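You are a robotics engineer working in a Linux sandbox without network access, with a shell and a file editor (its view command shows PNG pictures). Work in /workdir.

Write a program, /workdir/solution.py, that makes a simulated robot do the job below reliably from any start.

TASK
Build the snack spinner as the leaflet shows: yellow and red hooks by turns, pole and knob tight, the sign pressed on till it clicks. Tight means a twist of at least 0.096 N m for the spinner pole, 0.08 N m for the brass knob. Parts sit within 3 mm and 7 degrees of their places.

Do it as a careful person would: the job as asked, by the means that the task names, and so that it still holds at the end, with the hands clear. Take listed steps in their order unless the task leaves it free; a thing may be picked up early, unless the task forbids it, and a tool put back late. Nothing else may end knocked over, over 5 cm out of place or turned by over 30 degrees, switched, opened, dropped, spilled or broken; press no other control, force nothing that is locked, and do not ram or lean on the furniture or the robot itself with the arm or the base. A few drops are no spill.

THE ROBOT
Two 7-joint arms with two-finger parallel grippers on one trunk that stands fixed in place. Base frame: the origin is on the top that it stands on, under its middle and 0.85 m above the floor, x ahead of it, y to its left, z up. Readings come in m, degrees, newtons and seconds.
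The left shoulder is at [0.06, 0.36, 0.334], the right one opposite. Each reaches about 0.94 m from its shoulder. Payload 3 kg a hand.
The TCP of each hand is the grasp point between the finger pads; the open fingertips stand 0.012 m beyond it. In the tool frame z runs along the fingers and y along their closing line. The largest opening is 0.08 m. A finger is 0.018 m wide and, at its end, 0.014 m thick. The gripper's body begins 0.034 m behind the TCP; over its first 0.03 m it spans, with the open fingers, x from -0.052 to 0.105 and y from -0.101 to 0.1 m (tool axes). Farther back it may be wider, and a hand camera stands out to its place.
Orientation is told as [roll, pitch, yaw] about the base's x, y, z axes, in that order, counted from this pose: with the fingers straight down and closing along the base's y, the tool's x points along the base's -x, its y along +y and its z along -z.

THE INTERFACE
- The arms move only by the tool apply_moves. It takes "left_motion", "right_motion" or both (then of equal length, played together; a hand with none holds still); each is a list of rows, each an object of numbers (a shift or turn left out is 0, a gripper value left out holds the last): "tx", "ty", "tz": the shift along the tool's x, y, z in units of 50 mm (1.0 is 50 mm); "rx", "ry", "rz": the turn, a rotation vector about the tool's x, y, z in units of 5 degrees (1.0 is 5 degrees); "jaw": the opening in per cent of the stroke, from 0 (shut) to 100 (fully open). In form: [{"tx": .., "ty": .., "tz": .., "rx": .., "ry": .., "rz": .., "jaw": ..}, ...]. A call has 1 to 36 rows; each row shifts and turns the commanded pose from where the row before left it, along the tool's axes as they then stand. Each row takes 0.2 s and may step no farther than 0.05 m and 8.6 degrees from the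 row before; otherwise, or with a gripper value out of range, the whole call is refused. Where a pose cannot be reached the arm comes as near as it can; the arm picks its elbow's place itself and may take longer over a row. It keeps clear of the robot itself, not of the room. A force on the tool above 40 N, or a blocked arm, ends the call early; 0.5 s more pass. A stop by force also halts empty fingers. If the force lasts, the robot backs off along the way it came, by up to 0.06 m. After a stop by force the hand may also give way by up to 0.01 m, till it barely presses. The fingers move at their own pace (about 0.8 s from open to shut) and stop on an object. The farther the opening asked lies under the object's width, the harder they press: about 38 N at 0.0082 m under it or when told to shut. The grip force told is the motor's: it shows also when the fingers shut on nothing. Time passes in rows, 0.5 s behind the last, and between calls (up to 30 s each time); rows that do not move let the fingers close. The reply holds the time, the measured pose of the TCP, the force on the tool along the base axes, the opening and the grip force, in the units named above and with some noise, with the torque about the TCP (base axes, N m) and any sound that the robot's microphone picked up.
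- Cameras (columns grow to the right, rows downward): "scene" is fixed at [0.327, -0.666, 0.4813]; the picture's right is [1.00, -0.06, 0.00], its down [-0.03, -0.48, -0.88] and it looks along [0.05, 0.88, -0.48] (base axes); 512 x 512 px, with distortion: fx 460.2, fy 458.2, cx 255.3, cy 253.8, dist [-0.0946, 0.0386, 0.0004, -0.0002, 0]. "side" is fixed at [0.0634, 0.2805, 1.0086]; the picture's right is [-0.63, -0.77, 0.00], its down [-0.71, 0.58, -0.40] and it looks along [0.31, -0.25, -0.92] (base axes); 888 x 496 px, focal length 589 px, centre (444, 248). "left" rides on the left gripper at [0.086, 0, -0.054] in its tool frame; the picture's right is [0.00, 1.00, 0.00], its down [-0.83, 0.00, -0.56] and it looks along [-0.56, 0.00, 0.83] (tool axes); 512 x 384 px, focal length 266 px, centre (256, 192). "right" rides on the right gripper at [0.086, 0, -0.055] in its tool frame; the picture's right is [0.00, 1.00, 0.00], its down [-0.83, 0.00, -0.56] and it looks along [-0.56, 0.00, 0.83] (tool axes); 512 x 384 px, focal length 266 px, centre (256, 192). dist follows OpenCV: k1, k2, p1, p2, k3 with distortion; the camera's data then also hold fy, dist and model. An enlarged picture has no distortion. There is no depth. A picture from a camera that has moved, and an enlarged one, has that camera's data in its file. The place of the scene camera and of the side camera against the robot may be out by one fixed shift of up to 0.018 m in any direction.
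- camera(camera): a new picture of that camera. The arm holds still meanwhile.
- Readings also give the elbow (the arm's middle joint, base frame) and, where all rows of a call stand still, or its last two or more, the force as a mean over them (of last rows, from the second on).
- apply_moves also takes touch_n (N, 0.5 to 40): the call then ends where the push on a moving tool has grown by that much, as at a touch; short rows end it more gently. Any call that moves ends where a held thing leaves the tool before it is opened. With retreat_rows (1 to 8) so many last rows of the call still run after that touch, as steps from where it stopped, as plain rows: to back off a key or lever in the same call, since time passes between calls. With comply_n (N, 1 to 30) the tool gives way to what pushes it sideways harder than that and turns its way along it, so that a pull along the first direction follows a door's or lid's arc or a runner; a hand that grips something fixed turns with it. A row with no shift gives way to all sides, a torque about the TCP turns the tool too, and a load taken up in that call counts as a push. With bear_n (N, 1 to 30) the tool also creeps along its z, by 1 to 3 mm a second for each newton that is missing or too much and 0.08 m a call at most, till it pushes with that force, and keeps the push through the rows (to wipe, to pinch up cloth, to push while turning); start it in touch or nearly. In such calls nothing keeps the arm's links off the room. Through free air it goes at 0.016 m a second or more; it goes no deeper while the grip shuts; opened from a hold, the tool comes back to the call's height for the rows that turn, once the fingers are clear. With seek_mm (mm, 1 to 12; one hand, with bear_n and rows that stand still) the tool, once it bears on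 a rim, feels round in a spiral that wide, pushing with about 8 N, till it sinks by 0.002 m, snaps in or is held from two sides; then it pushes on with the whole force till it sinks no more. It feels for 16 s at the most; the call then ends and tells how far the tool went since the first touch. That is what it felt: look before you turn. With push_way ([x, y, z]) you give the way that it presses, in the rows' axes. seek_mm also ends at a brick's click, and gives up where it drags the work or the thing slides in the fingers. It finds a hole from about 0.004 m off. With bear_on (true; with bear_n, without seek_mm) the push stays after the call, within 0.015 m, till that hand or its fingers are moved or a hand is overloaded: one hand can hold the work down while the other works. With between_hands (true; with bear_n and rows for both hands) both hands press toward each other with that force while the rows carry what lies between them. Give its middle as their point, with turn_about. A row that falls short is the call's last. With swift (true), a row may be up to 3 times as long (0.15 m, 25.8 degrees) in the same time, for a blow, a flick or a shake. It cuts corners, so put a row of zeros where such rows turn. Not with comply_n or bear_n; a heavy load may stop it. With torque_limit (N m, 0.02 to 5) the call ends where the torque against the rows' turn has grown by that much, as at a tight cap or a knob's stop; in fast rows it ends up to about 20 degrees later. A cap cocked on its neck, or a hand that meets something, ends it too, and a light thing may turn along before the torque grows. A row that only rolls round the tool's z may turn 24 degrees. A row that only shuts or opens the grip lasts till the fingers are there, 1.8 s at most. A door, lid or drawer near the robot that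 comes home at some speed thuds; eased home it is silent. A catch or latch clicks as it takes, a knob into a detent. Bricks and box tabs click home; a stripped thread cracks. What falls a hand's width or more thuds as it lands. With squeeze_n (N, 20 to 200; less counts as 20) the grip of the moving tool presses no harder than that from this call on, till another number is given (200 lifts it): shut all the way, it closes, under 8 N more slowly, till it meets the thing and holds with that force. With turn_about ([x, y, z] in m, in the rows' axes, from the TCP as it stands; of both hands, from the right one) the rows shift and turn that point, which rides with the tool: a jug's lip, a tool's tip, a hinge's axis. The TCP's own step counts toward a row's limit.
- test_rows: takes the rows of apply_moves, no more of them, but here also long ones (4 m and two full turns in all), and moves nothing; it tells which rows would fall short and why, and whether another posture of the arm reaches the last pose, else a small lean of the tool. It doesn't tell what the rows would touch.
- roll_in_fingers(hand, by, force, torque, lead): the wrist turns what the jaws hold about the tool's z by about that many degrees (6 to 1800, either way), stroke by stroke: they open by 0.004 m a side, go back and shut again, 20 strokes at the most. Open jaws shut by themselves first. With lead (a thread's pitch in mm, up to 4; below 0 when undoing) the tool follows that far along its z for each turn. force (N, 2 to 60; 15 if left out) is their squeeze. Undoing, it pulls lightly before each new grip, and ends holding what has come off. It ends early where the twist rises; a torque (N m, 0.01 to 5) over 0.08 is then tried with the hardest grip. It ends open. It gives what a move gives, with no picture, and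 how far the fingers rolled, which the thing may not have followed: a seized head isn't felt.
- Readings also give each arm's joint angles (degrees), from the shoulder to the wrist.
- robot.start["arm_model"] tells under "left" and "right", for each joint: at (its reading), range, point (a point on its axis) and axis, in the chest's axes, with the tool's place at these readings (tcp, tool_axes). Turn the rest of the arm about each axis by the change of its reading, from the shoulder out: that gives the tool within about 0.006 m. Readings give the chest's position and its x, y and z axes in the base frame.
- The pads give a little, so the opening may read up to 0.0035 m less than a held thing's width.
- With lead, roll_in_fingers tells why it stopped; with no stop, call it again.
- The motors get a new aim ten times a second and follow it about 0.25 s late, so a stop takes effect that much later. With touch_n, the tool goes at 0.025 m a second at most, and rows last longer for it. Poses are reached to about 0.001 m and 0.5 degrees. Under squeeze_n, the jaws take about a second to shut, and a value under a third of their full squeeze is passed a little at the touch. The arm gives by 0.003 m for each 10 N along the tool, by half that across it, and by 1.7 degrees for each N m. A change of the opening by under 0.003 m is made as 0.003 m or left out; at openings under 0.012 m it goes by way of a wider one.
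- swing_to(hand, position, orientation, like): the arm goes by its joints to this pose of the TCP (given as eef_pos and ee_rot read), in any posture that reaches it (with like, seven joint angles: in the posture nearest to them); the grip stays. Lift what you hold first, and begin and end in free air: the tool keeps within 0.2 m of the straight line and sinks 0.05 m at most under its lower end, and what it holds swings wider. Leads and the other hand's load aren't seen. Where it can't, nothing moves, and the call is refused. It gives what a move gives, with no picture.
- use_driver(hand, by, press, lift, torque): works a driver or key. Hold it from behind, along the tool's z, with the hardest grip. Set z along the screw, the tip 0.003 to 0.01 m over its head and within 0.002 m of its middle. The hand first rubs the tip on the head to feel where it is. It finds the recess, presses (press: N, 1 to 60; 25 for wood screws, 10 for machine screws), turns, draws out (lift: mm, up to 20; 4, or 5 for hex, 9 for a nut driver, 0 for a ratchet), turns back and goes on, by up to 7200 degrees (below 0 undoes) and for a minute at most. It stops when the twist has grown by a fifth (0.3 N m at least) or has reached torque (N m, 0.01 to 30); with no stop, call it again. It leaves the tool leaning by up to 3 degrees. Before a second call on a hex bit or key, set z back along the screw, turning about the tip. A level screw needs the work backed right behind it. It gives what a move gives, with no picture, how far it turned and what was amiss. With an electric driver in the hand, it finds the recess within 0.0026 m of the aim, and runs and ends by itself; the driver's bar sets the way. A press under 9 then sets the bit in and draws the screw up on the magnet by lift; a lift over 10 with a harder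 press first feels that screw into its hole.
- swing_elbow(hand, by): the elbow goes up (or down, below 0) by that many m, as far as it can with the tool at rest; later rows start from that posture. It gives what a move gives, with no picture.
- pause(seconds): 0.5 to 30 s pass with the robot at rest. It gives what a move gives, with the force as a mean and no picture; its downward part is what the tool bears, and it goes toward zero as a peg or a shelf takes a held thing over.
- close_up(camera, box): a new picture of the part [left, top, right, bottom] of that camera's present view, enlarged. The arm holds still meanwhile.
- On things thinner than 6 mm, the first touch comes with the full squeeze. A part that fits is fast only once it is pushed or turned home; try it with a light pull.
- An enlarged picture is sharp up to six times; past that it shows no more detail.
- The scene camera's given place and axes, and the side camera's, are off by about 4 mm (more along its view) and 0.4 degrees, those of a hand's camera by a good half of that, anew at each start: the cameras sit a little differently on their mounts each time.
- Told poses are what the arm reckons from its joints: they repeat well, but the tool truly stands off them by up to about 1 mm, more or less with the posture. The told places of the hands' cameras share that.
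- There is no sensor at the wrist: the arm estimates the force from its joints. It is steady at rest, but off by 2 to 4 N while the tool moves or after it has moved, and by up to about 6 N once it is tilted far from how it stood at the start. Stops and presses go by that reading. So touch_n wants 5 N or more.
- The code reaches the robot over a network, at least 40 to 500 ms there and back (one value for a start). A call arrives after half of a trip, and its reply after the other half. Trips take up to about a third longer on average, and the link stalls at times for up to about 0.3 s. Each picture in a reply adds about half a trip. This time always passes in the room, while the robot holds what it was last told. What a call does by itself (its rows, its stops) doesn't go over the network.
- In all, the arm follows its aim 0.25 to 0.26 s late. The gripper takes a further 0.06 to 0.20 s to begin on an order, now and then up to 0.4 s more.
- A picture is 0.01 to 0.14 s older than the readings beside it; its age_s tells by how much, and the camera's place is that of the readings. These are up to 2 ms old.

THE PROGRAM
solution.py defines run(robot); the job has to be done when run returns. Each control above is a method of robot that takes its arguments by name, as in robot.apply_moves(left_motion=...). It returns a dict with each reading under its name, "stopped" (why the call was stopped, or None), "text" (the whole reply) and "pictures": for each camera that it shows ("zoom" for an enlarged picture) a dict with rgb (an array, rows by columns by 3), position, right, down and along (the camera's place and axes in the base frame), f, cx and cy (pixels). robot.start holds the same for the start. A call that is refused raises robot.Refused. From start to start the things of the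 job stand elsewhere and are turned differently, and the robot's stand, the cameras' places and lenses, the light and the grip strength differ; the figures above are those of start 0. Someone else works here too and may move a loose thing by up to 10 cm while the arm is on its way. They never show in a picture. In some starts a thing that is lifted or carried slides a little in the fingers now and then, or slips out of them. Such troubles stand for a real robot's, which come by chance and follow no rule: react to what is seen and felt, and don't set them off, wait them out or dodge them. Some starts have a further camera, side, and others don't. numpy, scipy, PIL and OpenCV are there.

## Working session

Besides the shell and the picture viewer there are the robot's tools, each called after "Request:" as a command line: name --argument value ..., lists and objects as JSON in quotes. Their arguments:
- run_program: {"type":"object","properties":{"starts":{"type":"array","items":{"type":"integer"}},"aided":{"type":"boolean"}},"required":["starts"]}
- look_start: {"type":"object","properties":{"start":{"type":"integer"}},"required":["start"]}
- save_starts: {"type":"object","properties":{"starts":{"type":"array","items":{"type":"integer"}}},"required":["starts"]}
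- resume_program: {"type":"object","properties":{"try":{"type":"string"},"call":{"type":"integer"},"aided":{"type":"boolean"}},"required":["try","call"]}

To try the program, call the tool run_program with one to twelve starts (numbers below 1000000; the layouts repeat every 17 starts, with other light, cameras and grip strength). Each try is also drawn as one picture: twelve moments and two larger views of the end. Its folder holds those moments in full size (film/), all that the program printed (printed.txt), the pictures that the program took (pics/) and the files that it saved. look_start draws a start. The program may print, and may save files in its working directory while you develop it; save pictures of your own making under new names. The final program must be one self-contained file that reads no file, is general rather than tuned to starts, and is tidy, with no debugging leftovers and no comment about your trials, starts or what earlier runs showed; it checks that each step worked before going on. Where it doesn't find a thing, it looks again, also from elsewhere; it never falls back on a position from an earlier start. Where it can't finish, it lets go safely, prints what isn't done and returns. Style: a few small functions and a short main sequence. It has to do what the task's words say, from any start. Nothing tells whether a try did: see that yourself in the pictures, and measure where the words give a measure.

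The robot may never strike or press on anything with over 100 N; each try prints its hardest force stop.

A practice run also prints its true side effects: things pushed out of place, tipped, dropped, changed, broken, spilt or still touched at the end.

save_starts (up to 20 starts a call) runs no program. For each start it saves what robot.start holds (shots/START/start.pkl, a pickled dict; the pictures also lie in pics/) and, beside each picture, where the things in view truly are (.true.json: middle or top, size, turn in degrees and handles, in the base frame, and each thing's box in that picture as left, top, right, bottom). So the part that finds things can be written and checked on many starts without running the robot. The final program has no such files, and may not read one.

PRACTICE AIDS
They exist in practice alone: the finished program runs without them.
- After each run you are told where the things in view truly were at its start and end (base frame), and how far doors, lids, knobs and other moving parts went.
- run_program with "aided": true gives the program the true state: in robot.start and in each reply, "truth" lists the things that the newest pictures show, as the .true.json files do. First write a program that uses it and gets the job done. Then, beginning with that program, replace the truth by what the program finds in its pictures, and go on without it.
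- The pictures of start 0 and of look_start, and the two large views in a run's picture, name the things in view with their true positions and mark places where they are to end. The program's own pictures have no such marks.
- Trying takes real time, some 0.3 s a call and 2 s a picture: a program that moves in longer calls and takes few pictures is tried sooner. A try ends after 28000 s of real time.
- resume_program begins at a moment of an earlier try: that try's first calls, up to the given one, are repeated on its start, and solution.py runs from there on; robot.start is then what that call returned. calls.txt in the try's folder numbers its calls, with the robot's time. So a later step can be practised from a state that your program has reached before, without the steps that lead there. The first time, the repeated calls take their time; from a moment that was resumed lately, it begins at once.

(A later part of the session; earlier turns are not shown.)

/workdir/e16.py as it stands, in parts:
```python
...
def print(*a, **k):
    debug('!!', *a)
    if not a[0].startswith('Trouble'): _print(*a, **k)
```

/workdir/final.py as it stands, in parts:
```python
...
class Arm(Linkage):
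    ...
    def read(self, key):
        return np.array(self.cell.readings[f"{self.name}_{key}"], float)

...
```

Request:
run_program --starts '[104,105,106,107,108,109,110,111,112,113,116,132]'

```text
start 104: the program ran to its end; ended at 3576 s after 2027 calls; force stops 0; side effects: none; picture: runs/073_start104/film.png
truly, at the start (base frame, m): spinner foot middle [0.275, 0.154, 0.018], turned 177.0 degrees; bearing ring middle [0.293, -0.091, 0.009], turned 74.0 degrees; spinner hub middle [0.393, -0.091, 0.019], turned 65.0 degrees; yellow hook middle [0.245, 0.354, 0.023], turned -90.0 degrees; yellow hook middle [0.285, 0.354, 0.023], turned -90.0 degrees; red hook middle [0.325, 0.354, 0.023], turned -90.0 degrees; red hook middle [0.365, 0.354, 0.023], turned -90.0 degrees; yellow hook middle [0.405, 0.354, 0.023], turned -90.0 degrees; red hook middle [0.445, 0.354, 0.023], turned -90.0 degrees; spinner pole middle [0.401, -0.218, 0.106], turned -87.0 degrees; brass knob middle [0.307, -0.162, 0.023], turned 85.0 degrees; snack sign middle [0.459, -0.17, 0.042], turned -87.0 degrees; right curtain middle [0.176, 0.723, 0.359], slid to 0.6446 (shut 0.0, open 0.806); spinner leaflet middle [0.613, 0.164, 0.133], turned -88.0 degrees; bean packet middle [0.18, 0.59, 0.06], turned -90.0 degrees; hook board middle [0.345, 0.35, 0.011], turned -90.0 degrees
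truly, at the end (base frame, m): spinner foot middle [0.275, 0.154, 0.018], turned 177.0 degrees; bearing ring middle [0.275, 0.154, 0.176], turned -89.0 degrees; spinner hub middle [0.275, 0.154, 0.191], turned -137.0 degrees; yellow hook middle [0.342, 0.134, 0.202], turned -17.0 degrees; yellow hook middle [0.259, 0.222, 0.202], turned 103.0 degrees; red hook middle [0.208, 0.174, 0.202], turned 163.0 degrees; red hook middle [0.15, -0.058, 0.004], turned -48.0 degrees; yellow hook middle [0.224, 0.106, 0.202], turned -137.0 degrees; red hook middle [0.291, 0.086, 0.202], turned -77.0 degrees; spinner pole middle [0.275, 0.154, 0.118], turned 108.0 degrees; brass knob middle [0.275, 0.154, 0.224], turned 131.0 degrees; snack sign middle [0.333, 0.307, 0.027], turned 89.0 degrees; crown cap middle [0.392, -0.351, 0.273], turned -76.0 degrees; crown cap middle [0.49, -0.343, 0.273], turned -52.0 degrees; crown cap middle [0.513, -0.463, 0.273], turned -112.0 degrees
truly, parts that move: right curtain slides from 0 (shut) to 806 (open) mm: 644.6 at the start, 644.6 to 644.6 on the way, 644.6 at the end; ring pull turns from 0 (shut) to 85 (open) degrees: -0 at the start, -0 to -0 on the way, -0 at the end; ring pull turns from 0 (shut) to 85 (open) degrees: -0 at the start, -0 to -0 on the way, -0 at the end; ring pull turns from 0 (shut) to 85 (open) degrees: -0 at the start, -0 to -0 on the way, -0 at the end
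SKIP the red hook could not be fitted
Stopped: the sign could not be fitted. Not done: sign.

start 105: the program ran to its end; ended at 3272 s after 1737 calls; force stops 1, the hardest at 40 N; side effects: none; picture: runs/073_start105/film.png
truly, at the start (base frame, m): spinner foot middle [0.274, 0.104, 0.018], turned -131.0 degrees; bearing ring middle [0.259, -0.153, 0.014], turned 135.0 degrees; spinner hub middle [0.356, -0.095, 0.021], turned -87.0 degrees; yellow hook middle [0.245, 0.354, 0.023], turned -90.0 degrees; yellow hook middle [0.285, 0.354, 0.023], turned -90.0 degrees; red hook middle [0.325, 0.354, 0.023], turned -90.0 degrees; red hook middle [0.365, 0.354, 0.023], turned -90.0 degrees; yellow hook middle [0.405, 0.354, 0.023], turned -90.0 degrees; red hook middle [0.445, 0.354, 0.023], turned -90.0 degrees; spinner pole middle [0.389, -0.163, 0.106], turned -87.0 degrees; brass knob middle [0.325, -0.174, 0.023], turned 39.0 degrees; snack sign middle [0.447, -0.115, 0.042], turned -87.0 degrees; spinner leaflet middle [0.62, 0.066, 0.133], turned -88.0 degrees; right curtain middle [0.175, 0.723, 0.359], slid to 0.6446 (shut 0.0, open 0.806); bean packet middle [0.18, 0.59, 0.06], turned -90.0 degrees; hook board middle [0.345, 0.35, 0.011], turned -90.0 degrees
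truly, at the end (base frame, m): spinner foot middle [0.274, 0.104, 0.018], turned -131.0 degrees; bearing ring middle [0.274, 0.104, 0.176], turned 16.0 degrees; spinner hub middle [0.274, 0.104, 0.191], turned 64.0 degrees; yellow hook middle [0.146, -0.147, 0.004], turned 123.0 degrees; yellow hook middle [0.243, 0.041, 0.202], turned -116.0 degrees; red hook middle [0.204, 0.1, 0.202], turned -176.0 degrees; red hook middle [0.313, 0.046, 0.202], turned -56.0 degrees; yellow hook middle [0.155, -0.2, 0.007], turned 88.0 degrees; red hook middle [0.305, 0.167, 0.202], turned 64.0 degrees; spinner pole middle [0.274, 0.104, 0.118], turned 145.0 degrees; brass knob middle [0.274, 0.104, 0.224], turned -25.0 degrees; snack sign middle [0.274, 0.104, 0.266], turned -56.0 degrees; crown cap middle [0.392, -0.351, 0.273], turned -76.0 degrees; crown cap middle [0.49, -0.343, 0.273], turned -52.0 degrees; crown cap middle [0.513, -0.463, 0.273], turned -112.0 degrees
truly, parts that move: right curtain slides from 0 (shut) to 806 (open) mm: 644.6 at the start, 644.6 to 644.6 on the way, 644.6 at the end; ring pull turns from 0 (shut) to 85 (open) degrees: -0 at the start, -0 to -0 on the way, -0 at the end
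SKIP the yellow hook could not be fitted
SKIP the yellow hook could not be fitted
The spinner is built.

start 106: the program crashed; ended at 4233 s after 2132 calls; force stops 1, the hardest at 728 N; side effects: none; picture: runs/073_start106/film.png
truly, at the start (base frame, m): spinner foot middle [0.362, 0.116, 0.018], turned -107.0 degrees; bearing ring middle [0.221, -0.169, 0.014], turned -156.0 degrees; spinner hub middle [0.203, -0.088, 0.017], turned 90.0 degrees; yellow hook middle [0.256, 0.337, 0.023], turned -78.0 degrees; yellow hook middle [0.295, 0.345, 0.023], turned -78.0 degrees; red hook middle [0.334, 0.354, 0.023], turned -78.0 degrees; red hook middle [0.373, 0.362, 0.023], turned -78.0 degrees; yellow hook middle [0.413, 0.371, 0.023], turned -78.0 degrees; red hook middle [0.452, 0.379, 0.023], turned -78.0 degrees; spinner pole middle [0.375, -0.185, 0.106], turned -90.0 degrees; brass knob middle [0.289, -0.17, 0.023], turned 116.0 degrees; snack sign middle [0.435, -0.14, 0.042], turned -90.0 degrees; spinner leaflet middle [0.626, 0.098, 0.133], turned -90.0 degrees; hook board middle [0.355, 0.354, 0.011], turned -78.0 degrees; right curtain middle [0.176, 0.723, 0.359], slid to 0.6446 (shut 0.0, open 0.806); bean packet middle [0.18, 0.59, 0.06], turned -90.0 degrees
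truly, at the end (base frame, m): spinner foot middle [0.392, -0.208, 0.035], turned -129.0 degrees; bearing ring middle [0.399, -0.24, 0.19], turned 106.0 degrees; spinner hub middle [0.4, -0.243, 0.204], turned -74.0 degrees; yellow hook middle [0.352, -0.295, 0.207], turned -135.0 degrees; yellow hook middle [0.467, -0.266, 0.21], turned -18.0 degrees; red hook middle [0.632, 0.337, 0.004], turned -50.0 degrees; red hook middle [0.196, 0.103, 0.006], turned 142.0 degrees; yellow hook middle [0.479, 0.11, 0.004], turned -107.0 degrees; red hook middle [0.478, 0.382, 0.023], turned -72.0 degrees; spinner pole middle [0.397, -0.228, 0.133], turned 36.0 degrees; brass knob middle [0.402, -0.249, 0.237], turned -98.0 degrees; snack sign middle [0.473, 0.0, 0.006], turned -52.0 degrees; crown cap middle [0.392, -0.351, 0.273], turned -76.0 degrees; crown cap middle [0.421, -0.485, 0.273], turned -98.0 degrees; crown cap middle [0.49, -0.343, 0.273], turned -52.0 degrees; crown cap middle [0.513, -0.463, 0.273], turned -112.0 degrees
truly, parts that move: right curtain slides from 0 (shut) to 806 (open) mm: 644.6 at the start, 644.6 to 644.6 on the way, 644.6 at the end; ring pull turns from 0 (shut) to 85 (open) degrees: -0 at the start, -0 to -0 on the way, -0 at the end
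SKIP the yellow hook could not be fitted
SKIP the red hook could not be fitted
SKIP the red hook could not be fitted
Traceback (most recent call last):
  File "solution.py", line 1596, in run
    persist(cell, *steps[0])
    ~~~~~~~^^^^^^^^^^^^^^^^^
  File "solution.py", line 1626, in <lambda>
    globals()[name] = lambda *a, **k: f(old, *a, **k)
                                      ~^^^^^^^^^^^^^^
  File "solution.py", line 1728, in _persist
    try: old(cell, step, part, *d)
         ~~~^^^^^^^^^^^^^^^^^^^^^^
  File "solution.py", line 1626, in <lambda>
    globals()[name] = lambda *a, **k: f(old, *a, **k)
                                      ~^^^^^^^^^^^^^^
  File "solution.py", line 1676, in _persist
    debug('== checkpoint', len(STEP), part.name, 't', cell.readings['time_s']); STEP.append(0); old(cell, step, part, *d)
                                                                                                ~~~^^^^^^^^^^^^^^^^^^^^^^
  File "solution.py", line 1574, in persist
    return step(cell, part, *details)
  File "solution.py", line 1510, in hang
    turn_hub(cell, hook, seats)
    ~~~~~~~~^^^^^^^^^^^^^^^^^^^
  File "solution.py", line 1491, in turn_hub
    cell.foot.pose = home @ turn(Z, degrees)
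                     ~~~~~^~~~~~~~~~~~~~~~~~
ValueError: matmul: Input operand 0 does not have enough dimensions (has 0, gufunc core with signature (n?,k),(k,m?)->(n?,m?) requires 1)

start 107: the program ran to its end; ended at 3115 s after 1632 calls; force stops 0; side effects: none; picture: runs/073_start107/film.png
truly, at the start (base frame, m): spinner foot middle [0.273, 0.144, 0.018], turned 2.0 degrees; bearing ring middle [0.222, -0.131, 0.014], turned -147.0 degrees; spinner hub middle [0.326, -0.095, 0.019], turned 64.0 degrees; yellow hook middle [0.25, 0.355, 0.023], turned -90.0 degrees; yellow hook middle [0.29, 0.356, 0.023], turned -90.0 degrees; red hook middle [0.33, 0.356, 0.023], turned -90.0 degrees; red hook middle [0.37, 0.356, 0.023], turned -90.0 degrees; yellow hook middle [0.41, 0.356, 0.023], turned -90.0 degrees; red hook middle [0.45, 0.356, 0.023], turned -90.0 degrees; spinner pole middle [0.372, -0.218, 0.106], turned -85.0 degrees; brass knob middle [0.092, -0.206, 0.013], turned -12.0 degrees; snack sign middle [0.428, -0.168, 0.042], turned -85.0 degrees; right curtain middle [0.176, 0.723, 0.359], slid to 0.6446 (shut 0.0, open 0.806); spinner leaflet middle [0.628, 0.091, 0.133], turned -90.0 degrees; bean packet middle [0.18, 0.59, 0.06], turned -90.0 degrees; hook board middle [0.35, 0.352, 0.011], turned -90.0 degrees
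truly, at the end (base frame, m): spinner foot middle [0.273, 0.144, 0.018], turned 2.0 degrees; bearing ring middle [0.273, 0.144, 0.176], turned 121.0 degrees; spinner hub middle [0.273, 0.144, 0.191], turned 97.0 degrees; yellow hook middle [0.447, 0.195, 0.004], turned -41.0 degrees; yellow hook middle [0.528, 0.321, 0.004], turned -107.0 degrees; red hook middle [0.282, 0.074, 0.202], turned -83.0 degrees; red hook middle [0.208, 0.172, 0.202], turned 157.0 degrees; yellow hook middle [0.217, 0.102, 0.202], turned -143.0 degrees; red hook middle [0.329, 0.186, 0.202], turned 37.0 degrees; spinner pole middle [0.273, 0.144, 0.118], turned 108.0 degrees; brass knob middle [0.273, 0.144, 0.224], turned 96.0 degrees; snack sign middle [0.273, 0.144, 0.266], turned 157.0 degrees; crown cap middle [0.392, -0.351, 0.273], turned -76.0 degrees; crown cap middle [0.421, -0.485, 0.273], turned -98.0 degrees; crown cap middle [0.49, -0.343, 0.273], turned -52.0 degrees; crown cap middle [0.513, -0.463, 0.273], turned -112.0 degrees
truly, parts that move: right curtain slides from 0 (shut) to 806 (open) mm: 644.6 at the start, 644.6 to 644.6 on the way, 644.6 at the end; ring pull turns from 0 (shut) to 85 (open) degrees: -0 at the start, -0 to -0 on the way, -0 at the end
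SKIP the yellow hook could not be fitted
SKIP the yellow hook could not be fitted
The spinner is built.

start 108: the program ran to its end; ended at 443 s after 241 calls; force stops 0; side effects: none; picture: runs/073_start108/film.png
truly, at the start (base frame, m): spinner foot middle [0.325, 0.109, 0.018], turned -14.0 degrees; bearing ring middle [0.233, -0.132, 0.014], turned -75.0 degrees; spinner hub middle [0.321, -0.07, 0.02], turned 97.0 degrees; yellow hook middle [0.25, 0.372, 0.023], turned -98.0 degrees; yellow hook middle [0.289, 0.367, 0.023], turned -98.0 degrees; red hook middle [0.329, 0.361, 0.023], turned -98.0 degrees; red hook middle [0.369, 0.356, 0.023], turned -98.0 degrees; yellow hook middle [0.408, 0.35, 0.023], turned -98.0 degrees; red hook middle [0.448, 0.345, 0.023], turned -98.0 degrees; spinner pole middle [0.382, -0.195, 0.106], turned -89.0 degrees; brass knob middle [0.248, -0.218, 0.023], turned -101.0 degrees; snack sign middle [0.441, -0.148, 0.042], turned -89.0 degrees; spinner leaflet middle [0.634, 0.108, 0.133], turned -92.0 degrees; hook board middle [0.348, 0.354, 0.011], turned -98.0 degrees; right curtain middle [0.176, 0.723, 0.359], slid to 0.6446 (shut 0.0, open 0.806); bean packet middle [0.18, 0.59, 0.06], turned -90.0 degrees
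truly, at the end (base frame, m): spinner foot middle [0.325, 0.109, 0.018], turned -14.0 degrees; bearing ring middle [0.368, 0.084, 0.021], turned 116.0 degrees; spinner hub middle [0.321, -0.07, 0.02], turned 97.0 degrees; yellow hook middle [0.25, 0.372, 0.023], turned -98.0 degrees; yellow hook middle [0.289, 0.367, 0.023], turned -98.0 degrees; red hook middle [0.329, 0.361, 0.023], turned -98.0 degrees; red hook middle [0.369, 0.356, 0.023], turned -98.0 degrees; yellow hook middle [0.408, 0.35, 0.023], turned -98.0 degrees; red hook middle [0.448, 0.345, 0.023], turned -98.0 degrees; spinner pole middle [0.325, 0.109, 0.118], turned 107.0 degrees; brass knob middle [0.25, -0.218, 0.023], turned -20.0 degrees; snack sign middle [0.441, -0.148, 0.042], turned -89.0 degrees; crown cap middle [0.392, -0.351, 0.273], turned -76.0 degrees; crown cap middle [0.49, -0.343, 0.273], turned -52.0 degrees; crown cap middle [0.513, -0.463, 0.273], turned -112.0 degrees
truly, parts that move: right curtain slides from 0 (shut) to 806 (open) mm: 644.6 at the start, 644.6 to 644.6 on the way, 644.6 at the end; ring pull turns from 0 (shut) to 85 (open) degrees: -0 at the start, -0 to -0 on the way, -0 at the end
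Stopped: the bearing ring could not be fitted. Not done: bearing ring, hub, brass knob, yellow hook, yellow hook, yellow hook, red hook, red hook, red hook, sign.

start 109: the program ran to its end; ended at 2341 s after 1270 calls; force stops 0; side effects: none; picture: runs/073_start109/film.png
truly, at the start (base frame, m): spinner foot middle [0.258, 0.218, 0.018], turned -128.0 degrees; bearing ring middle [0.42, 0.04, 0.004], turned -160.0 degrees; spinner hub middle [0.325, -0.119, 0.021], turned -16.0 degrees; yellow hook middle [0.263, 0.446, 0.023], turned -82.0 degrees; yellow hook middle [0.303, 0.451, 0.023], turned -82.0 degrees; red hook middle [0.342, 0.457, 0.023], turned -82.0 degrees; red hook middle [0.382, 0.462, 0.023], turned -82.0 degrees; yellow hook middle [0.422, 0.467, 0.023], turned -82.0 degrees; red hook middle [0.461, 0.472, 0.023], turned -82.0 degrees; spinner pole middle [0.387, -0.125, 0.106], turned -92.0 degrees; brass knob middle [0.259, -0.014, 0.023], turned 169.0 degrees; snack sign middle [0.449, -0.083, 0.042], turned -92.0 degrees; hook board middle [0.363, 0.455, 0.011], turned -82.0 degrees; spinner leaflet middle [0.634, 0.208, 0.133], turned -88.0 degrees; right curtain middle [0.176, 0.823, 0.359], slid to 0.6446 (shut 0.0, open 0.806); beer bottle middle [0.49, -0.243, 0.137], turned -52.0 degrees
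truly, at the end (base frame, m): spinner foot middle [0.258, 0.218, 0.018], turned -128.0 degrees; bearing ring middle [0.258, 0.218, 0.176], turned 129.0 degrees; spinner hub middle [0.258, 0.218, 0.191], turned -99.0 degrees; yellow hook middle [0.513, 0.35, 0.004], turned -91.0 degrees; yellow hook middle [0.193, 0.193, 0.202], turned -159.0 degrees; red hook middle [0.204, 0.262, 0.202], turned 141.0 degrees; red hook middle [0.324, 0.244, 0.202], turned 21.0 degrees; yellow hook middle [0.269, 0.288, 0.202], turned 81.0 degrees; red hook middle [0.247, 0.149, 0.202], turned -99.0 degrees; spinner pole middle [0.258, 0.218, 0.118], turned -135.0 degrees; brass knob middle [0.258, 0.218, 0.224], turned 24.0 degrees; snack sign middle [0.338, 0.227, 0.017], turned 55.0 degrees; crown cap middle [0.421, -0.385, 0.273], turned -98.0 degrees; crown cap middle [0.392, -0.251, 0.273], turned -76.0 degrees; crown cap middle [0.513, -0.363, 0.273], turned -112.0 degrees; crown cap middle [0.49, -0.243, 0.273], turned -52.0 degrees
truly, parts that move: right curtain slides from 0 (shut) to 806 (open) mm: 644.6 at the start, 644.6 to 644.6 on the way, 644.6 at the end; ring pull turns from 0 (shut) to 85 (open) degrees: -0 at the start, -0 to -0 on the way, -0 at the end; ring pull turns from 0 (shut) to 85 (open) degrees: -0 at the start, -0 to -0 on the way, -0 at the end; ring pull turns from 0 (shut) to 85 (open) degrees: -0 at the start, -0 to -0 on the way, -0 at the end
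SKIP the yellow hook could not be fitted
Stopped: the sign could not be fitted. Not done: sign.

start 110: the program ran to its end; ended at 671 s after 400 calls; force stops 0; side effects: none; picture: runs/073_start110/film.png
truly, at the start (base frame, m): spinner foot middle [0.362, 0.165, 0.018], turned -113.0 degrees; bearing ring middle [0.231, -0.117, 0.011], turned 74.0 degrees; spinner hub middle [0.36, -0.027, 0.021], turned -138.0 degrees; yellow hook middle [0.257, 0.397, 0.023], turned -85.0 degrees; yellow hook middle [0.297, 0.4, 0.023], turned -85.0 degrees; red hook middle [0.336, 0.403, 0.023], turned -85.0 degrees; red hook middle [0.376, 0.406, 0.023], turned -85.0 degrees; yellow hook middle [0.416, 0.41, 0.023], turned -85.0 degrees; red hook middle [0.456, 0.413, 0.023], turned -85.0 degrees; spinner pole middle [0.391, -0.139, 0.106], turned -93.0 degrees; brass knob middle [0.277, -0.077, 0.023], turned 0.0 degrees; snack sign middle [0.454, -0.098, 0.042], turned -93.0 degrees; hook board middle [0.357, 0.401, 0.011], turned -85.0 degrees; spinner leaflet middle [0.613, 0.112, 0.133], turned -92.0 degrees; bean packet middle [0.18, 0.64, 0.06], turned -90.0 degrees; right curtain middle [0.176, 0.773, 0.359], slid to 0.6446 (shut 0.0, open 0.806)
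truly, at the end (base frame, m): spinner foot middle [0.362, 0.165, 0.018], turned -113.0 degrees; bearing ring middle [0.363, 0.165, 0.176], turned -9.0 degrees; spinner hub middle [0.363, 0.166, 0.191], turned -135.0 degrees; yellow hook middle [0.257, 0.397, 0.023], turned -85.0 degrees; yellow hook middle [0.297, 0.4, 0.023], turned -85.0 degrees; red hook middle [0.336, 0.403, 0.023], turned -85.0 degrees; red hook middle [0.376, 0.406, 0.023], turned -85.0 degrees; yellow hook middle [0.416, 0.41, 0.023], turned -85.0 degrees; red hook middle [0.456, 0.413, 0.023], turned -85.0 degrees; spinner pole middle [0.362, 0.165, 0.118], turned -61.0 degrees; brass knob middle [0.171, 0.312, 0.013], turned -59.0 degrees; snack sign middle [0.454, -0.098, 0.042], turned -93.0 degrees; crown cap middle [0.392, -0.301, 0.273], turned -76.0 degrees; crown cap middle [0.421, -0.435, 0.273], turned -98.0 degrees; crown cap middle [0.49, -0.293, 0.273], turned -52.0 degrees; crown cap middle [0.513, -0.413, 0.273], turned -112.0 degrees
truly, parts that move: right curtain slides from 0 (shut) to 806 (open) mm: 644.6 at the start, 644.6 to 644.6 on the way, 644.6 at the end; ring pull turns from 0 (shut) to 85 (open) degrees: -0 at the start, -0 to -0 on the way, -0 at the end
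Stopped: the brass knob could not be fitted. Not done: brass knob, yellow hook, yellow hook, yellow hook, red hook, red hook, red hook, sign.

start 111: the program ran to its end; ended at 2048 s after 1348 calls; force stops 0; side effects: none; picture: runs/073_start111/film.png
truly, at the start (base frame, m): spinner foot middle [0.244, 0.098, 0.018], turned -106.0 degrees; bearing ring middle [0.483, -0.134, 0.011], turned -180.0 degrees; spinner hub middle [0.35, -0.07, 0.02], turned 103.0 degrees; yellow hook middle [0.239, 0.359, 0.023], turned -94.0 degrees; yellow hook middle [0.279, 0.356, 0.023], turned -94.0 degrees; red hook middle [0.319, 0.354, 0.023], turned -94.0 degrees; red hook middle [0.359, 0.351, 0.023], turned -94.0 degrees; yellow hook middle [0.399, 0.348, 0.023], turned -94.0 degrees; red hook middle [0.439, 0.345, 0.023], turned -94.0 degrees; spinner pole middle [0.35, -0.204, 0.106], turned -111.0 degrees; brass knob middle [0.27, -0.162, 0.023], turned 95.0 degrees; snack sign middle [0.422, -0.183, 0.042], turned -111.0 degrees; hook board middle [0.339, 0.348, 0.011], turned -94.0 degrees; spinner leaflet middle [0.624, 0.095, 0.133], turned -93.0 degrees; bean packet middle [0.18, 0.59, 0.06], turned -90.0 degrees; crown cap middle [0.49, -0.343, 0.273], turned -52.0 degrees
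truly, at the end (base frame, m): spinner foot middle [0.244, 0.098, 0.018], turned -106.0 degrees; bearing ring middle [0.243, 0.098, 0.176], turned 105.0 degrees; spinner hub middle [0.244, 0.098, 0.191], turned -43.0 degrees; yellow hook middle [0.26, 0.167, 0.202], turned 77.0 degrees; yellow hook middle [0.295, 0.05, 0.202], turned -44.0 degrees; red hook middle [0.206, -0.074, 0.004], turned -123.0 degrees; red hook middle [0.227, 0.03, 0.202], turned -104.0 degrees; yellow hook middle [0.177, 0.078, 0.202], turned -163.0 degrees; red hook middle [0.311, 0.118, 0.202], turned 17.0 degrees; spinner pole middle [0.244, 0.098, 0.118], turned 165.0 degrees; brass knob middle [0.244, 0.098, 0.224], turned -73.0 degrees; snack sign middle [0.4, 0.049, 0.006], turned 154.0 degrees; crown cap middle [0.392, -0.351, 0.273], turned -76.0 degrees; crown cap middle [0.421, -0.485, 0.273], turned -98.0 degrees; crown cap middle [0.49, -0.343, 0.273], turned -52.0 degrees; crown cap middle [0.513, -0.463, 0.273], turned -112.0 degrees
truly, parts that move: ring pull turns from 0 (shut) to 85 (open) degrees: -0 at the start, -0 to -0 on the way, -0 at the end; right curtain slides from 0 (shut) to 806 (open) mm: 644.6 at the start, 644.6 to 644.6 on the way, 644.6 at the end
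SKIP the red hook could not be fitted
Stopped: the sign could not be fitted. Not done: sign.

start 112: the program ran to its end; ended at 4268 s after 1925 calls; force stops 0; side effects: none; picture: runs/073_start112/film.png
truly, at the start (base frame, m): spinner foot middle [0.33, 0.143, 0.018], turned 85.0 degrees; bearing ring middle [0.427, -0.081, 0.012], turned 127.0 degrees; spinner hub middle [0.329, -0.129, 0.021], turned -93.0 degrees; yellow hook middle [0.256, 0.358, 0.023], turned -92.0 degrees; yellow hook middle [0.296, 0.357, 0.023], turned -92.0 degrees; red hook middle [0.336, 0.355, 0.023], turned -92.0 degrees; red hook middle [0.376, 0.354, 0.023], turned -92.0 degrees; yellow hook middle [0.416, 0.352, 0.023], turned -92.0 degrees; red hook middle [0.456, 0.351, 0.023], turned -92.0 degrees; spinner pole middle [0.356, -0.201, 0.106], turned -93.0 degrees; brass knob middle [0.286, -0.227, 0.023], turned -115.0 degrees; snack sign middle [0.418, -0.16, 0.042], turned -93.0 degrees; spinner leaflet middle [0.599, 0.099, 0.133], turned -90.0 degrees; hook board middle [0.356, 0.35, 0.011], turned -92.0 degrees; crown cap middle [0.49, -0.343, 0.273], turned -52.0 degrees; right curtain middle [0.176, 0.723, 0.359], slid to 0.6446 (shut 0.0, open 0.806)
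truly, at the end (base frame, m): spinner foot middle [0.33, 0.143, 0.018], turned 85.0 degrees; bearing ring middle [0.33, 0.143, 0.176], turned -155.0 degrees; spinner hub middle [0.33, 0.143, 0.191], turned 11.0 degrees; yellow hook middle [0.399, 0.156, 0.202], turned 11.0 degrees; yellow hook middle [0.438, 0.252, 0.013], turned 178.0 degrees; red hook middle [0.442, 0.206, 0.01], turned -178.0 degrees; red hook middle [0.404, 0.361, 0.023], turned -100.0 degrees; yellow hook middle [0.285, 0.196, 0.202], turned 131.0 degrees; red hook middle [0.493, 0.351, 0.023], turned -89.0 degrees; spinner pole middle [0.33, 0.143, 0.118], turned 149.0 degrees; brass knob middle [0.33, 0.143, 0.224], turned -56.0 degrees; snack sign middle [0.415, 0.151, 0.015], turned -102.0 degrees; crown cap middle [0.392, -0.351, 0.273], turned -76.0 degrees; crown cap middle [0.49, -0.343, 0.273], turned -52.0 degrees; crown cap middle [0.513, -0.463, 0.273], turned -112.0 degrees
truly, parts that move: right curtain slides from 0 (shut) to 806 (open) mm: 644.6 at the start, 644.6 to 644.6 on the way, 644.6 at the end; ring pull turns from 0 (shut) to 85 (open) degrees: -0 at the start, -0 to -0 on the way, -0 at the end; ring pull turns from 0 (shut) to 85 (open) degrees: -0 at the start, -0 to -0 on the way, -0 at the end; ring pull turns from 0 (shut) to 85 (open) degrees: -0 at the start, -0 to -0 on the way, -0 at the end
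SKIP the yellow hook could not be fitted
SKIP the red hook could not be fitted
SKIP the red hook could not be fitted
SKIP the red hook could not be fitted
Stopped: the sign could not be fitted. Not done: sign.

start 113: the program ran to its end; ended at 7150 s after 2960 calls; force stops 1, the hardest at 68 N; side effects: none; picture: runs/073_start113/film.png
truly, at the start (base frame, m): spinner foot middle [0.282, 0.115, 0.018], turned -160.0 degrees; bearing ring middle [0.293, -0.111, 0.014], turned -5.0 degrees; spinner hub middle [0.351, -0.097, 0.021], turned -95.0 degrees; yellow hook middle [0.254, 0.357, 0.023], turned -94.0 degrees; yellow hook middle [0.294, 0.354, 0.023], turned -94.0 degrees; red hook middle [0.334, 0.352, 0.023], turned -94.0 degrees; red hook middle [0.374, 0.349, 0.023], turned -94.0 degrees; yellow hook middle [0.414, 0.346, 0.023], turned -94.0 degrees; red hook middle [0.454, 0.343, 0.023], turned -94.0 degrees; spinner pole middle [0.375, -0.169, 0.106], turned -95.0 degrees; brass knob middle [0.281, -0.056, 0.023], turned -76.0 degrees; snack sign middle [0.439, -0.13, 0.042], turned -95.0 degrees; spinner leaflet middle [0.607, 0.059, 0.133], turned -89.0 degrees; hook board middle [0.354, 0.346, 0.011], turned -94.0 degrees; right curtain middle [0.176, 0.723, 0.359], slid to 0.6446 (shut 0.0, open 0.806); bean packet middle [0.18, 0.59, 0.06], turned -90.0 degrees
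truly, at the end (base frame, m): spinner foot middle [0.242, 0.107, 0.018], turned 178.0 degrees; bearing ring middle [0.242, 0.106, 0.176], turned -118.0 degrees; spinner hub middle [0.243, 0.106, 0.191], turned -103.0 degrees; yellow hook middle [0.33, 0.289, 0.025], turned -92.0 degrees; yellow hook middle [0.393, 0.262, 0.025], turned -129.0 degrees; red hook middle [0.153, 0.009, 0.004], turned 27.0 degrees; red hook middle [0.295, 0.059, 0.202], turned -43.0 degrees; yellow hook middle [0.31, 0.127, 0.202], turned 17.0 degrees; red hook middle [0.492, 0.343, 0.023], turned -90.0 degrees; spinner pole middle [0.242, 0.107, 0.118], turned -10.0 degrees; brass knob middle [0.242, 0.107, 0.224], turned -40.0 degrees; snack sign middle [0.242, 0.107, 0.266], turned 138.0 degrees; crown cap middle [0.392, -0.351, 0.273], turned -76.0 degrees; crown cap middle [0.49, -0.343, 0.273], turned -52.0 degrees; crown cap middle [0.513, -0.463, 0.273], turned -112.0 degrees
truly, parts that move: right curtain slides from 0 (shut) to 806 (open) mm: 644.6 at the start, 644.6 to 644.6 on the way, 644.6 at the end; ring pull turns from 0 (shut) to 85 (open) degrees: -0 at the start, -0 to -0 on the way, -0 at the end; ring pull turns from 0 (shut) to 85 (open) degrees: -0 at the start, -0 to -0 on the way, -0 at the end; ring pull turns from 0 (shut) to 85 (open) degrees: -0 at the start, -0 to -0 on the way, -0 at the end
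SKIP the yellow hook could not be fitted
SKIP the yellow hook could not be fitted
SKIP the red hook could not be fitted
SKIP the red hook could not be fitted
The spinner is built.

start 116: the program ran to its end; ended at 2566 s after 1445 calls; force stops 0; side effects: none; picture: runs/073_start116/film.png
truly, at the start (base frame, m): spinner foot middle [0.301, 0.099, 0.018], turned 58.0 degrees; bearing ring middle [0.217, -0.138, 0.014], turned -66.0 degrees; spinner hub middle [0.365, -0.168, 0.021], turned 15.0 degrees; yellow hook middle [0.245, 0.354, 0.023], turned -90.0 degrees; yellow hook middle [0.285, 0.354, 0.023], turned -90.0 degrees; red hook middle [0.325, 0.354, 0.023], turned -90.0 degrees; red hook middle [0.365, 0.354, 0.023], turned -90.0 degrees; yellow hook middle [0.405, 0.354, 0.023], turned -90.0 degrees; red hook middle [0.445, 0.354, 0.023], turned -90.0 degrees; spinner pole middle [0.365, -0.229, 0.106], turned -86.0 degrees; brass knob middle [0.213, -0.2, 0.023], turned -131.0 degrees; snack sign middle [0.422, -0.18, 0.042], turned -86.0 degrees; spinner leaflet middle [0.593, 0.127, 0.133], turned -92.0 degrees; hook board middle [0.345, 0.35, 0.011], turned -90.0 degrees; bean packet middle [0.18, 0.59, 0.06], turned -90.0 degrees; right curtain middle [0.176, 0.723, 0.359], slid to 0.6446 (shut 0.0, open 0.806)
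truly, at the end (base frame, m): spinner foot middle [0.301, 0.099, 0.018], turned 58.0 degrees; spinner hub middle [0.301, 0.098, 0.191], turned -159.0 degrees; yellow hook middle [0.311, 0.168, 0.202], turned 81.0 degrees; yellow hook middle [0.355, 0.054, 0.202], turned -39.0 degrees; red hook middle [0.158, -0.05, 0.004], turned -36.0 degrees; red hook middle [0.29, 0.029, 0.202], turned -99.0 degrees; yellow hook middle [0.235, 0.073, 0.202], turned -159.0 degrees; red hook middle [0.366, 0.123, 0.202], turned 21.0 degrees; spinner pole middle [0.301, 0.099, 0.118], turned 76.0 degrees; brass knob middle [0.301, 0.099, 0.224], turned -9.0 degrees; snack sign middle [0.252, 0.23, 0.006], turned 167.0 degrees; crown cap middle [0.392, -0.351, 0.273], turned -76.0 degrees; crown cap middle [0.421, -0.485, 0.273], turned -98.0 degrees; crown cap middle [0.49, -0.343, 0.273], turned -52.0 degrees; crown cap middle [0.513, -0.463, 0.273], turned -112.0 degrees
truly, parts that move: right curtain slides from 0 (shut) to 806 (open) mm: 644.6 at the start, 644.6 to 644.6 on the way, 644.6 at the end; ring pull turns from 0 (shut) to 85 (open) degrees: -0 at the start, -0 to -0 on the way, -0 at the end
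SKIP the red hook could not be fitted
Stopped: the sign could not be fitted. Not done: sign.

start 132: the program ran to its end; ended at 4034 s after 1921 calls; force stops 0; side effects: none; picture: runs/073_start132/film.png
truly, at the start (base frame, m): spinner foot middle [0.354, 0.152, 0.018], turned 176.0 degrees; bearing ring middle [0.484, -0.209, 0.004], turned 55.0 degrees; spinner hub middle [0.377, -0.067, 0.021], turned 171.0 degrees; yellow hook middle [0.245, 0.354, 0.023], turned -90.0 degrees; yellow hook middle [0.285, 0.354, 0.023], turned -90.0 degrees; red hook middle [0.325, 0.354, 0.023], turned -90.0 degrees; red hook middle [0.365, 0.354, 0.023], turned -90.0 degrees; yellow hook middle [0.405, 0.354, 0.023], turned -90.0 degrees; red hook middle [0.445, 0.354, 0.023], turned -90.0 degrees; spinner pole middle [0.375, -0.185, 0.106], turned -90.0 degrees; brass knob middle [0.155, -0.126, 0.013], turned -2.0 degrees; snack sign middle [0.435, -0.14, 0.042], turned -90.0 degrees; spinner leaflet middle [0.626, 0.029, 0.133], turned -91.0 degrees; hook board middle [0.345, 0.35, 0.011], turned -90.0 degrees; right curtain middle [0.176, 0.723, 0.359], slid to 0.6446 (shut 0.0, open 0.806); crown cap middle [0.49, -0.343, 0.273], turned -52.0 degrees
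truly, at the end (base frame, m): spinner foot middle [0.354, 0.152, 0.018], turned 176.0 degrees; spinner hub middle [0.354, 0.152, 0.191], turned -165.0 degrees; yellow hook middle [0.404, 0.103, 0.202], turned -45.0 degrees; yellow hook middle [0.372, 0.22, 0.202], turned 75.0 degrees; red hook middle [0.336, 0.084, 0.202], turned -105.0 degrees; red hook middle [0.558, 0.311, 0.004], turned 164.0 degrees; yellow hook middle [0.287, 0.134, 0.202], turned -165.0 degrees; red hook middle [0.422, 0.171, 0.202], turned 15.0 degrees; spinner pole middle [0.354, 0.152, 0.118], turned -149.0 degrees; brass knob middle [0.354, 0.152, 0.224], turned 106.0 degrees; snack sign middle [0.354, 0.152, 0.266], turned 16.0 degrees; crown cap middle [0.392, -0.351, 0.273], turned -76.0 degrees; crown cap middle [0.49, -0.343, 0.273], turned -52.0 degrees; crown cap middle [0.513, -0.463, 0.273], turned -112.0 degrees
truly, parts that move: right curtain slides from 0 (shut) to 806 (open) mm: 644.6 at the start, 644.6 to 644.6 on the way, 644.6 at the end; ring pull turns from 0 (shut) to 85 (open) degrees: -0 at the start, -0 to -0 on the way, -0 at the end; ring pull turns from 0 (shut) to 85 (open) degrees: -0 at the start, -0 to -0 on the way, -0 at the end; ring pull turns from 0 (shut) to 85 (open) degrees: -0 at the start, -0 to -0 on the way, -0 at the end
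SKIP the red hook could not be fitted
The spinner is built.
```

```bash
cd /workdir; grep -n "event" runs/073_start106/log.txt | cut -c1-190 | head -20; n=$(grep -n "event.*force\|event.*stopped.*[0-9][0-9][0-9]" runs/073_start106/log.txt | head -1 | cut -d: -f1); sed -n "$((n-14)),$((n+8))p" runs/073_start106/log.txt | cut -c1-170; echo; grep -n "event.*stopped" runs/073_start113/log.txt | cut -c1-190 | head
```

```text
130:  event apply_moves ['thud'] left t=1583 [368.3 107.9 318.8] F [-0.5  0.6 -1.2] w 14.9 g 0.1 | None
141:  event swing_to [] right t=1711 [ 475.5 -179.3  201.2] F [0.4 0.3 0.7] w 43.9 g 0.0 | stopped (right hand): the force on the tool passed its limit at 728 N 
169:  event apply_moves ['thud'] left t=1804 [510.  339.  458.8] F [-0.8 -0.9 -1.5] w 14.5 g 0.1 | None
  locate yellow hook [0.6] [422.45 422.29  21.07] [0.54 0.37 0.07] [ 0.   0.1 -0.2] k149
  weigh 1.2
DROP yellow hook [381.  94. 302.]
  event apply_moves ['thud'] left t=1583 [368.3 107.9 318.8] F [-0.5  0.6 -1.2] w 14.9 g 0.1 | None
!! Trouble at the yellow hook: the yellow hook slipped out of the fingers.
  seen sign 0.73 [ 437. -139.   37.] k151
  seen yellow hook 0.58 [473. 114.  10.] k152
  seen red hook 0.57 [391. 368.  22.] k153
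  seen red hook 0.45 [351. 361.  21.] k154
  seen red hook 0.47 [477. 383.  22.] k155
FETCH yellow hook [487. 163.  11.]
grip yellow hook right [ 42.  38.  -1. 119. -47. -10.  36.] t 1693.6
  locate yellow hook [0.55] [489.8  157.79   4.82] [4.46 6.03 4.63] [-0.5  0.5 -1.8] k156
!! Trouble at the yellow hook: no hand can take the yellow hook.
  event swing_to [] right t=1711 [ 475.5 -179.3  201.2] F [0.4 0.3 0.7] w 43.9 g 0.0 | stopped (right hand): the force on the tool passed its limit at 728 N 
!! Trouble at the yellow hook: the right arm was stopped: stopped (right hand): the force on the tool passed its limit at 728 N (the readings are from after the stop); th
FETCH yellow hook [491. 159.   4.]
HANDOVER yellow hook
!! Trouble at the yellow hook: no hand can take the yellow hook.
FETCH yellow hook [491. 159.   4.]
HANDOVER yellow hook
!! Trouble at the yellow hook: no hand can take the yellow hook.
FETCH yellow hook [491. 159.   4.]

396:  event swing_to [] right t=6908 [170.9  85.3 167.6] F [0.2 1.9 1.9] w 29.9 g 0.1 | stopped (right hand): the force on the tool passed its limit at 68 N (
```

```bash
cd /workdir && cat > drops.py <<'E'
import glob,re,sys
SH=[('slipped','slip'),('no hand can take','NOHAND'),('not where it was','notwhere'),('missed','missed'),('in the way','inway'),('not found','NOTFOUND'),('no way','NOWAY'),('does not get hold','nohold'),('does not show','noshow'),('does not go on','nogo'),('was stopped','STOPPED'),('not seated','notseated'),('sticks','sticks')]
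for d in sorted(glob.glob('runs/%s_*'%sys.argv[1])):
    print('---',d)
    for blk in open(d+'/log.txt').read().split('== checkpoint ')[1:]:
        out=[]
        for l in blk.split('\n'):
            if l.startswith('DROP'): out.append('DROP'+re.sub(r'[ .]+',' ',l[l.index('['):]))
            elif l.startswith('FETCH'): out.append('at'+re.sub(r'[ .]+',' ',l[l.index('['):]))
            elif 'set down' in l: out.append('set')
            elif l.startswith('DRAG'): out.append('drag')
            elif l.startswith('handed'): out.append('handed')
            elif l.startswith('!! Trouble'): out.append(next((s for k,s in SH if k in l),l[-40:]))
            elif l.startswith('!! SKIP') or l.startswith('!! Stopped'): out.append('=FAIL')
        o=[]
        for x in out:
            if x=='slip' and o and o[-1][0].startswith('DROP'): continue
            if x.startswith('at') and any(y[0]==x for y in o): continue
            if o and o[-1][0]==x: o[-1][1]+=1
            else: o.append([x,1])
        if o: print(' ',blk.split(' t ')[0],':',*[x+('*%d'%n if n>1 else '') for x,n in o])
E
python3 drops.py 073 | cut -c1-230 | head -90
```

```text
--- runs/073_start104
  0 spinner pole : DROP[ 402 -216 61 ]
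  2 hub : DROP[393 -94 58 ]
  3 brass knob : DROP[398 -67 274 ] inway
  6 yellow hook : DROP[438 403 72 ]
  7 red hook : DROP[411 306 90 ] at[384 277 12 ] inway at[383 276 26 ] handed
  8 red hook : DROP[424 90 290 ] at[446 156 9 ] set NOHAND at[117 -21 10 ] set NOHAND at[119 -19 4 ] set NOHAND at[119 -20 4 ] set NOHAND at[117 -20 4 ] set NOHAND at[117 -21 4 ] set NOHAND set NOHAND =FAIL
  10 sign : DROP[264 204 287 ] NOTFOUND*7 =FAIL
--- runs/073_start105
  0 spinner pole : DROP[256 176 78 ] at[193 171 17 ] noshow*3 set at[ 203 -104 18 ] handed
  2 hub : notwhere
  4 yellow hook : DROP[220 56 300 ] at[172 31 12 ] set NOHAND at[ 184 -179 5 ] set NOHAND at[ 177 -186 5 ] set NOHAND at[ 168 -190 5 ] set NOHAND at[ 167 -188 5 ] set NOHAND set NOHAND at[ 161 -189 4 ] set NOHAND =FAIL
  6 yellow hook : DROP[343 82 300 ] at[404 74 12 ] set NOHAND at[ 176 -184 5 ] inway at[ 174 -187 4 ] inway at[ 172 -187 4 ] inway at[ 172 -188 4 ] inway at[ 172 -189 5 ] inway at[ 171 -190 4 ] inway =FAIL
  7 red hook : DROP[290 34 300 ]
  8 red hook : sticks
  10 sign : DROP[ 447 -117 59 ]
--- runs/073_start106
  0 spinner pole : DROP[362 43 78 ] at[364 23 17 ] handed
  6 yellow hook : DROP[381 94 302 ] at[487 163 11 ] NOHAND STOPPED at[491 159 4 ] NOHAND*5 =FAIL
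  7 red hook : DROP[501 343 435 ] notwhere*3 set notwhere at[589 373 13 ] NOHAND at[598 374 5 ] NOHAND*2 =FAIL
  8 red hook : missed NOTFOUND notwhere*2 set missed at[161 169 10 ] handed notwhere*3 =FAIL set
--- runs/073_start107
  2 hub : DROP[310 177 256 ]
  4 yellow hook : DROP[421 323 164 ] NOTFOUND*2 NOHAND*5 =FAIL
  5 yellow hook : DROP[534 352 211 ] NOTFOUND*2 NOHAND*5 =FAIL
  10 sign : DROP[416 34 160 ] at[461 31 13 ] handed
--- runs/073_start108
  1 bearing ring : DROP[368 85 257 ] NOHAND*7 =FAIL
--- runs/073_start109
  3 brass knob : DROP[316 4 102 ]
  4 yellow hook : DROP[496 413 121 ]
  6 yellow hook : at[508 396 11 ] NOHAND*8 =FAIL
  7 red hook : DROP[321 185 300 ] at[377 185 10 ] set handed
  9 red hook : DROP[453 523 72 ]
  10 sign : DROP[296 187 286 ] at[317 253 15 ] NOHAND at[317 253 12 ] NOHAND*6 =FAIL
--- runs/073_start110
  0 spinner pole : DROP[ 391 -140 60 ]
  3 brass knob : DROP[341 178 257 ] NOHAND*7 =FAIL
--- runs/073_start111
  0 spinner pole : DROP[325 -84 81 ] at[304 -81 16 ] set handed
  7 red hook : DROP[228 29 301 ]
  9 red hook : at[230 -29 11 ] NOHAND at[229 -29 5 ] NOHAND*7 =FAIL
  10 sign : DROP[370 -17 343 ] at[387 61 9 ] set NOHAND at[384 24 10 ] set NOHAND set NOHAND at[382 24 10 ] set NOHAND at[384 22 10 ] set NOHAND at[385 23 10 ] set NOHAND at[385 22 10 ] set NOHAND =FAIL
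--- runs/073_start112
  0 spinner pole : DROP[331 68 78 ] at[396 55 17 ] handed
  3 brass knob : slip
  5 yellow hook : DROP[476 301 109 ] NOTFOUND*7 =FAIL
  6 yellow hook : DROP[485 388 186 ] notwhere at[221 -20 9 ] handed
  7 red hook : DROP[580 211 272 ] at[494 210 12 ] NOHAND*7 =FAIL
  8 red hook : at[490 209 13 ] NOHAND*8 =FAIL
  9 red hook : at[494 210 12 ] NOHAND*8 =FAIL
  10 sign : DROP[348 190 287 ] at[386 157 14 ] NOHAND at[386 157 15 ] NOHAND*6 =FAIL
--- runs/073_start113
  4 yellow hook : DROP[387 359 111 ] NOTFOUND*7 =FAIL
  5 yellow hook : DROP[433 346 108 ] NOTFOUND*7 =FAIL
  7 red hook : DROP[276 44 300 ]
  8 red hook : at[266 -4 12 ] set NOHAND at[116 4 4 ] set NOHAND at[108 -7 11 ] set NOHAND at[109 -10 11 ] set NOHAND at[109 -11 10 ] set NOHAND at[108 -9 4 ] set NOHAND at[110 -10 10 ] set NOHAND at[109 -10 4 ] notwhere =FAIL
  9 red hook : at[ 69 -68 12 ] set NOHAND at[109 11 4 ] set NOHAND at[108 -2 11 ] set NOHAND at[109 -4 4 ] set NOHAND at[110 -6 4 ] set NOHAND at[111 -15 4 ] set NOHAND at[111 -5 4 ] STOPPED set NOHAND =FAIL
  10 sign : DROP[ 439 -129 59 ] notwhere
--- runs/073_start116
  2 hub : DROP[300 48 256 ]
  3 brass knob : DROP[336 61 256 ]
  4 yellow hook : DROP[279 419 70 ]
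  7 red hook : DROP[290 29 300 ]
  9 red hook : at[282 10 9 ] set NOHAND at[121 -17 4 ] set NOHAND at[121 -16 4 ] set NOHAND set NOHAND at[120 -16 13 ] set NOHAND at[122 -18 13 ] set NOHAND at[120 -18 4 ] set NOHAND at[119 -17 4 ] set NOHAND =FAIL
  10 sign : DROP[308 147 287 ] at[247 200 12 ] NOHAND at[247 200 11 ] NOHAND*6 =FAIL
--- runs/073_start132
  0 spinner pole : DROP[391 -74 70 ] at[394 -41 19 ] handed
  7 red hook : DROP[359 413 71 ]
  8 red hook : DROP[473 283 209 ] inway sticks
  9 red hook : at[601 293 11 ] missed at[604 298 11 ] missed at[603 298 12 ] missed notwhere*2 at[599 295 10 ] notwhere at[597 295 12 ] notwhere at[602 289 11 ] missed =FAIL
  10 sign : DROP[309 177 287 ] at[252 74 12 ] set NOTFOUND*3 at[161 161 14 ] handed
```

```bash
cd /workdir && awk '$0 ~ / 16[6-9][0-9]\.| 17[01][0-9]\./' runs/073_start106/calls.txt | cut -c1-260 | tail -24; head -3 runs/073_start106/calls.txt | cut -c1-200; ls runs/073_start106/film; sed -n 388,398p runs/073_start113/log.txt | cut -c1-170
```

```text
852 1665.1 s close_up
853 1667.2 s close_up
854 1669.4 s close_up
855 1671.6 s close_up
856 1673.5 s close_up
857 1675.7 s close_up
858 1677.6 s close_up
859 1682.4 s swing_to
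860 1684.3 s swing_to
861 1685.8 s apply_moves
862 1689.5 s swing_to
863 1691.8 s swing_to
864 1693.6 s swing_to
865 1694.2 s close_up
866 1700.0 s apply_moves
867 1702.0 s apply_moves
868 1706.4 s swing_to
869 1708.9 s swing_to
870 1710.6 s swing_to
871 1712.0 s apply_moves
872 1713.9 s apply_moves
873 1715.9 s swing_to
874 1718.0 s swing_to
875 1719.8 s swing_to
1 2.3 s apply_moves
2 2.8 s close_up
3 3.4 s close_up
00_0s.png
01_83s.png
02_180s.png
03_409s.png
04_772s.png
05_1059s.png
06_1446s.png
07_1977s.png
08_2698s.png
09_3149s.png
10_3677s.png
11_4233s.png
grip red hook right [ 54.  10.  18. 161. -19.   9. -96.] t 6852.8
  locate red hook [0.5] [107.23 -10.55   3.07] [-0.68 -0.97 -0.39] [ 0.7 -0.4  0.3] k320
  locate red hook [0.53] [105.98 -10.79   2.26] [-2.39 -1.95 -0.66] [-0.2 -0.5 -0.8] k321
  set down right t=6877 [143.7  -5.1  62.9] F [ 0.2  0.6 -4.8] w 29.2 g 0.1 | None
  seen red hook 0.56 [161.  -1.  11.] k323
HANDOVER red hook
!! Trouble at the red hook: no hand can take the red hook.
FETCH red hook [111.  -5.   4.]
  event swing_to [] right t=6908 [170.9  85.3 167.6] F [0.2 1.9 1.9] w 29.9 g 0.1 | stopped (right hand): the force on the tool passed its limit at 68 N (
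!! Trouble at the red hook: the right arm was stopped: stopped (right hand): the force on the tool passed its limit at 68 N (the readings are from after the stop); the co
FETCH red hook [111.  -5.   4.]
```

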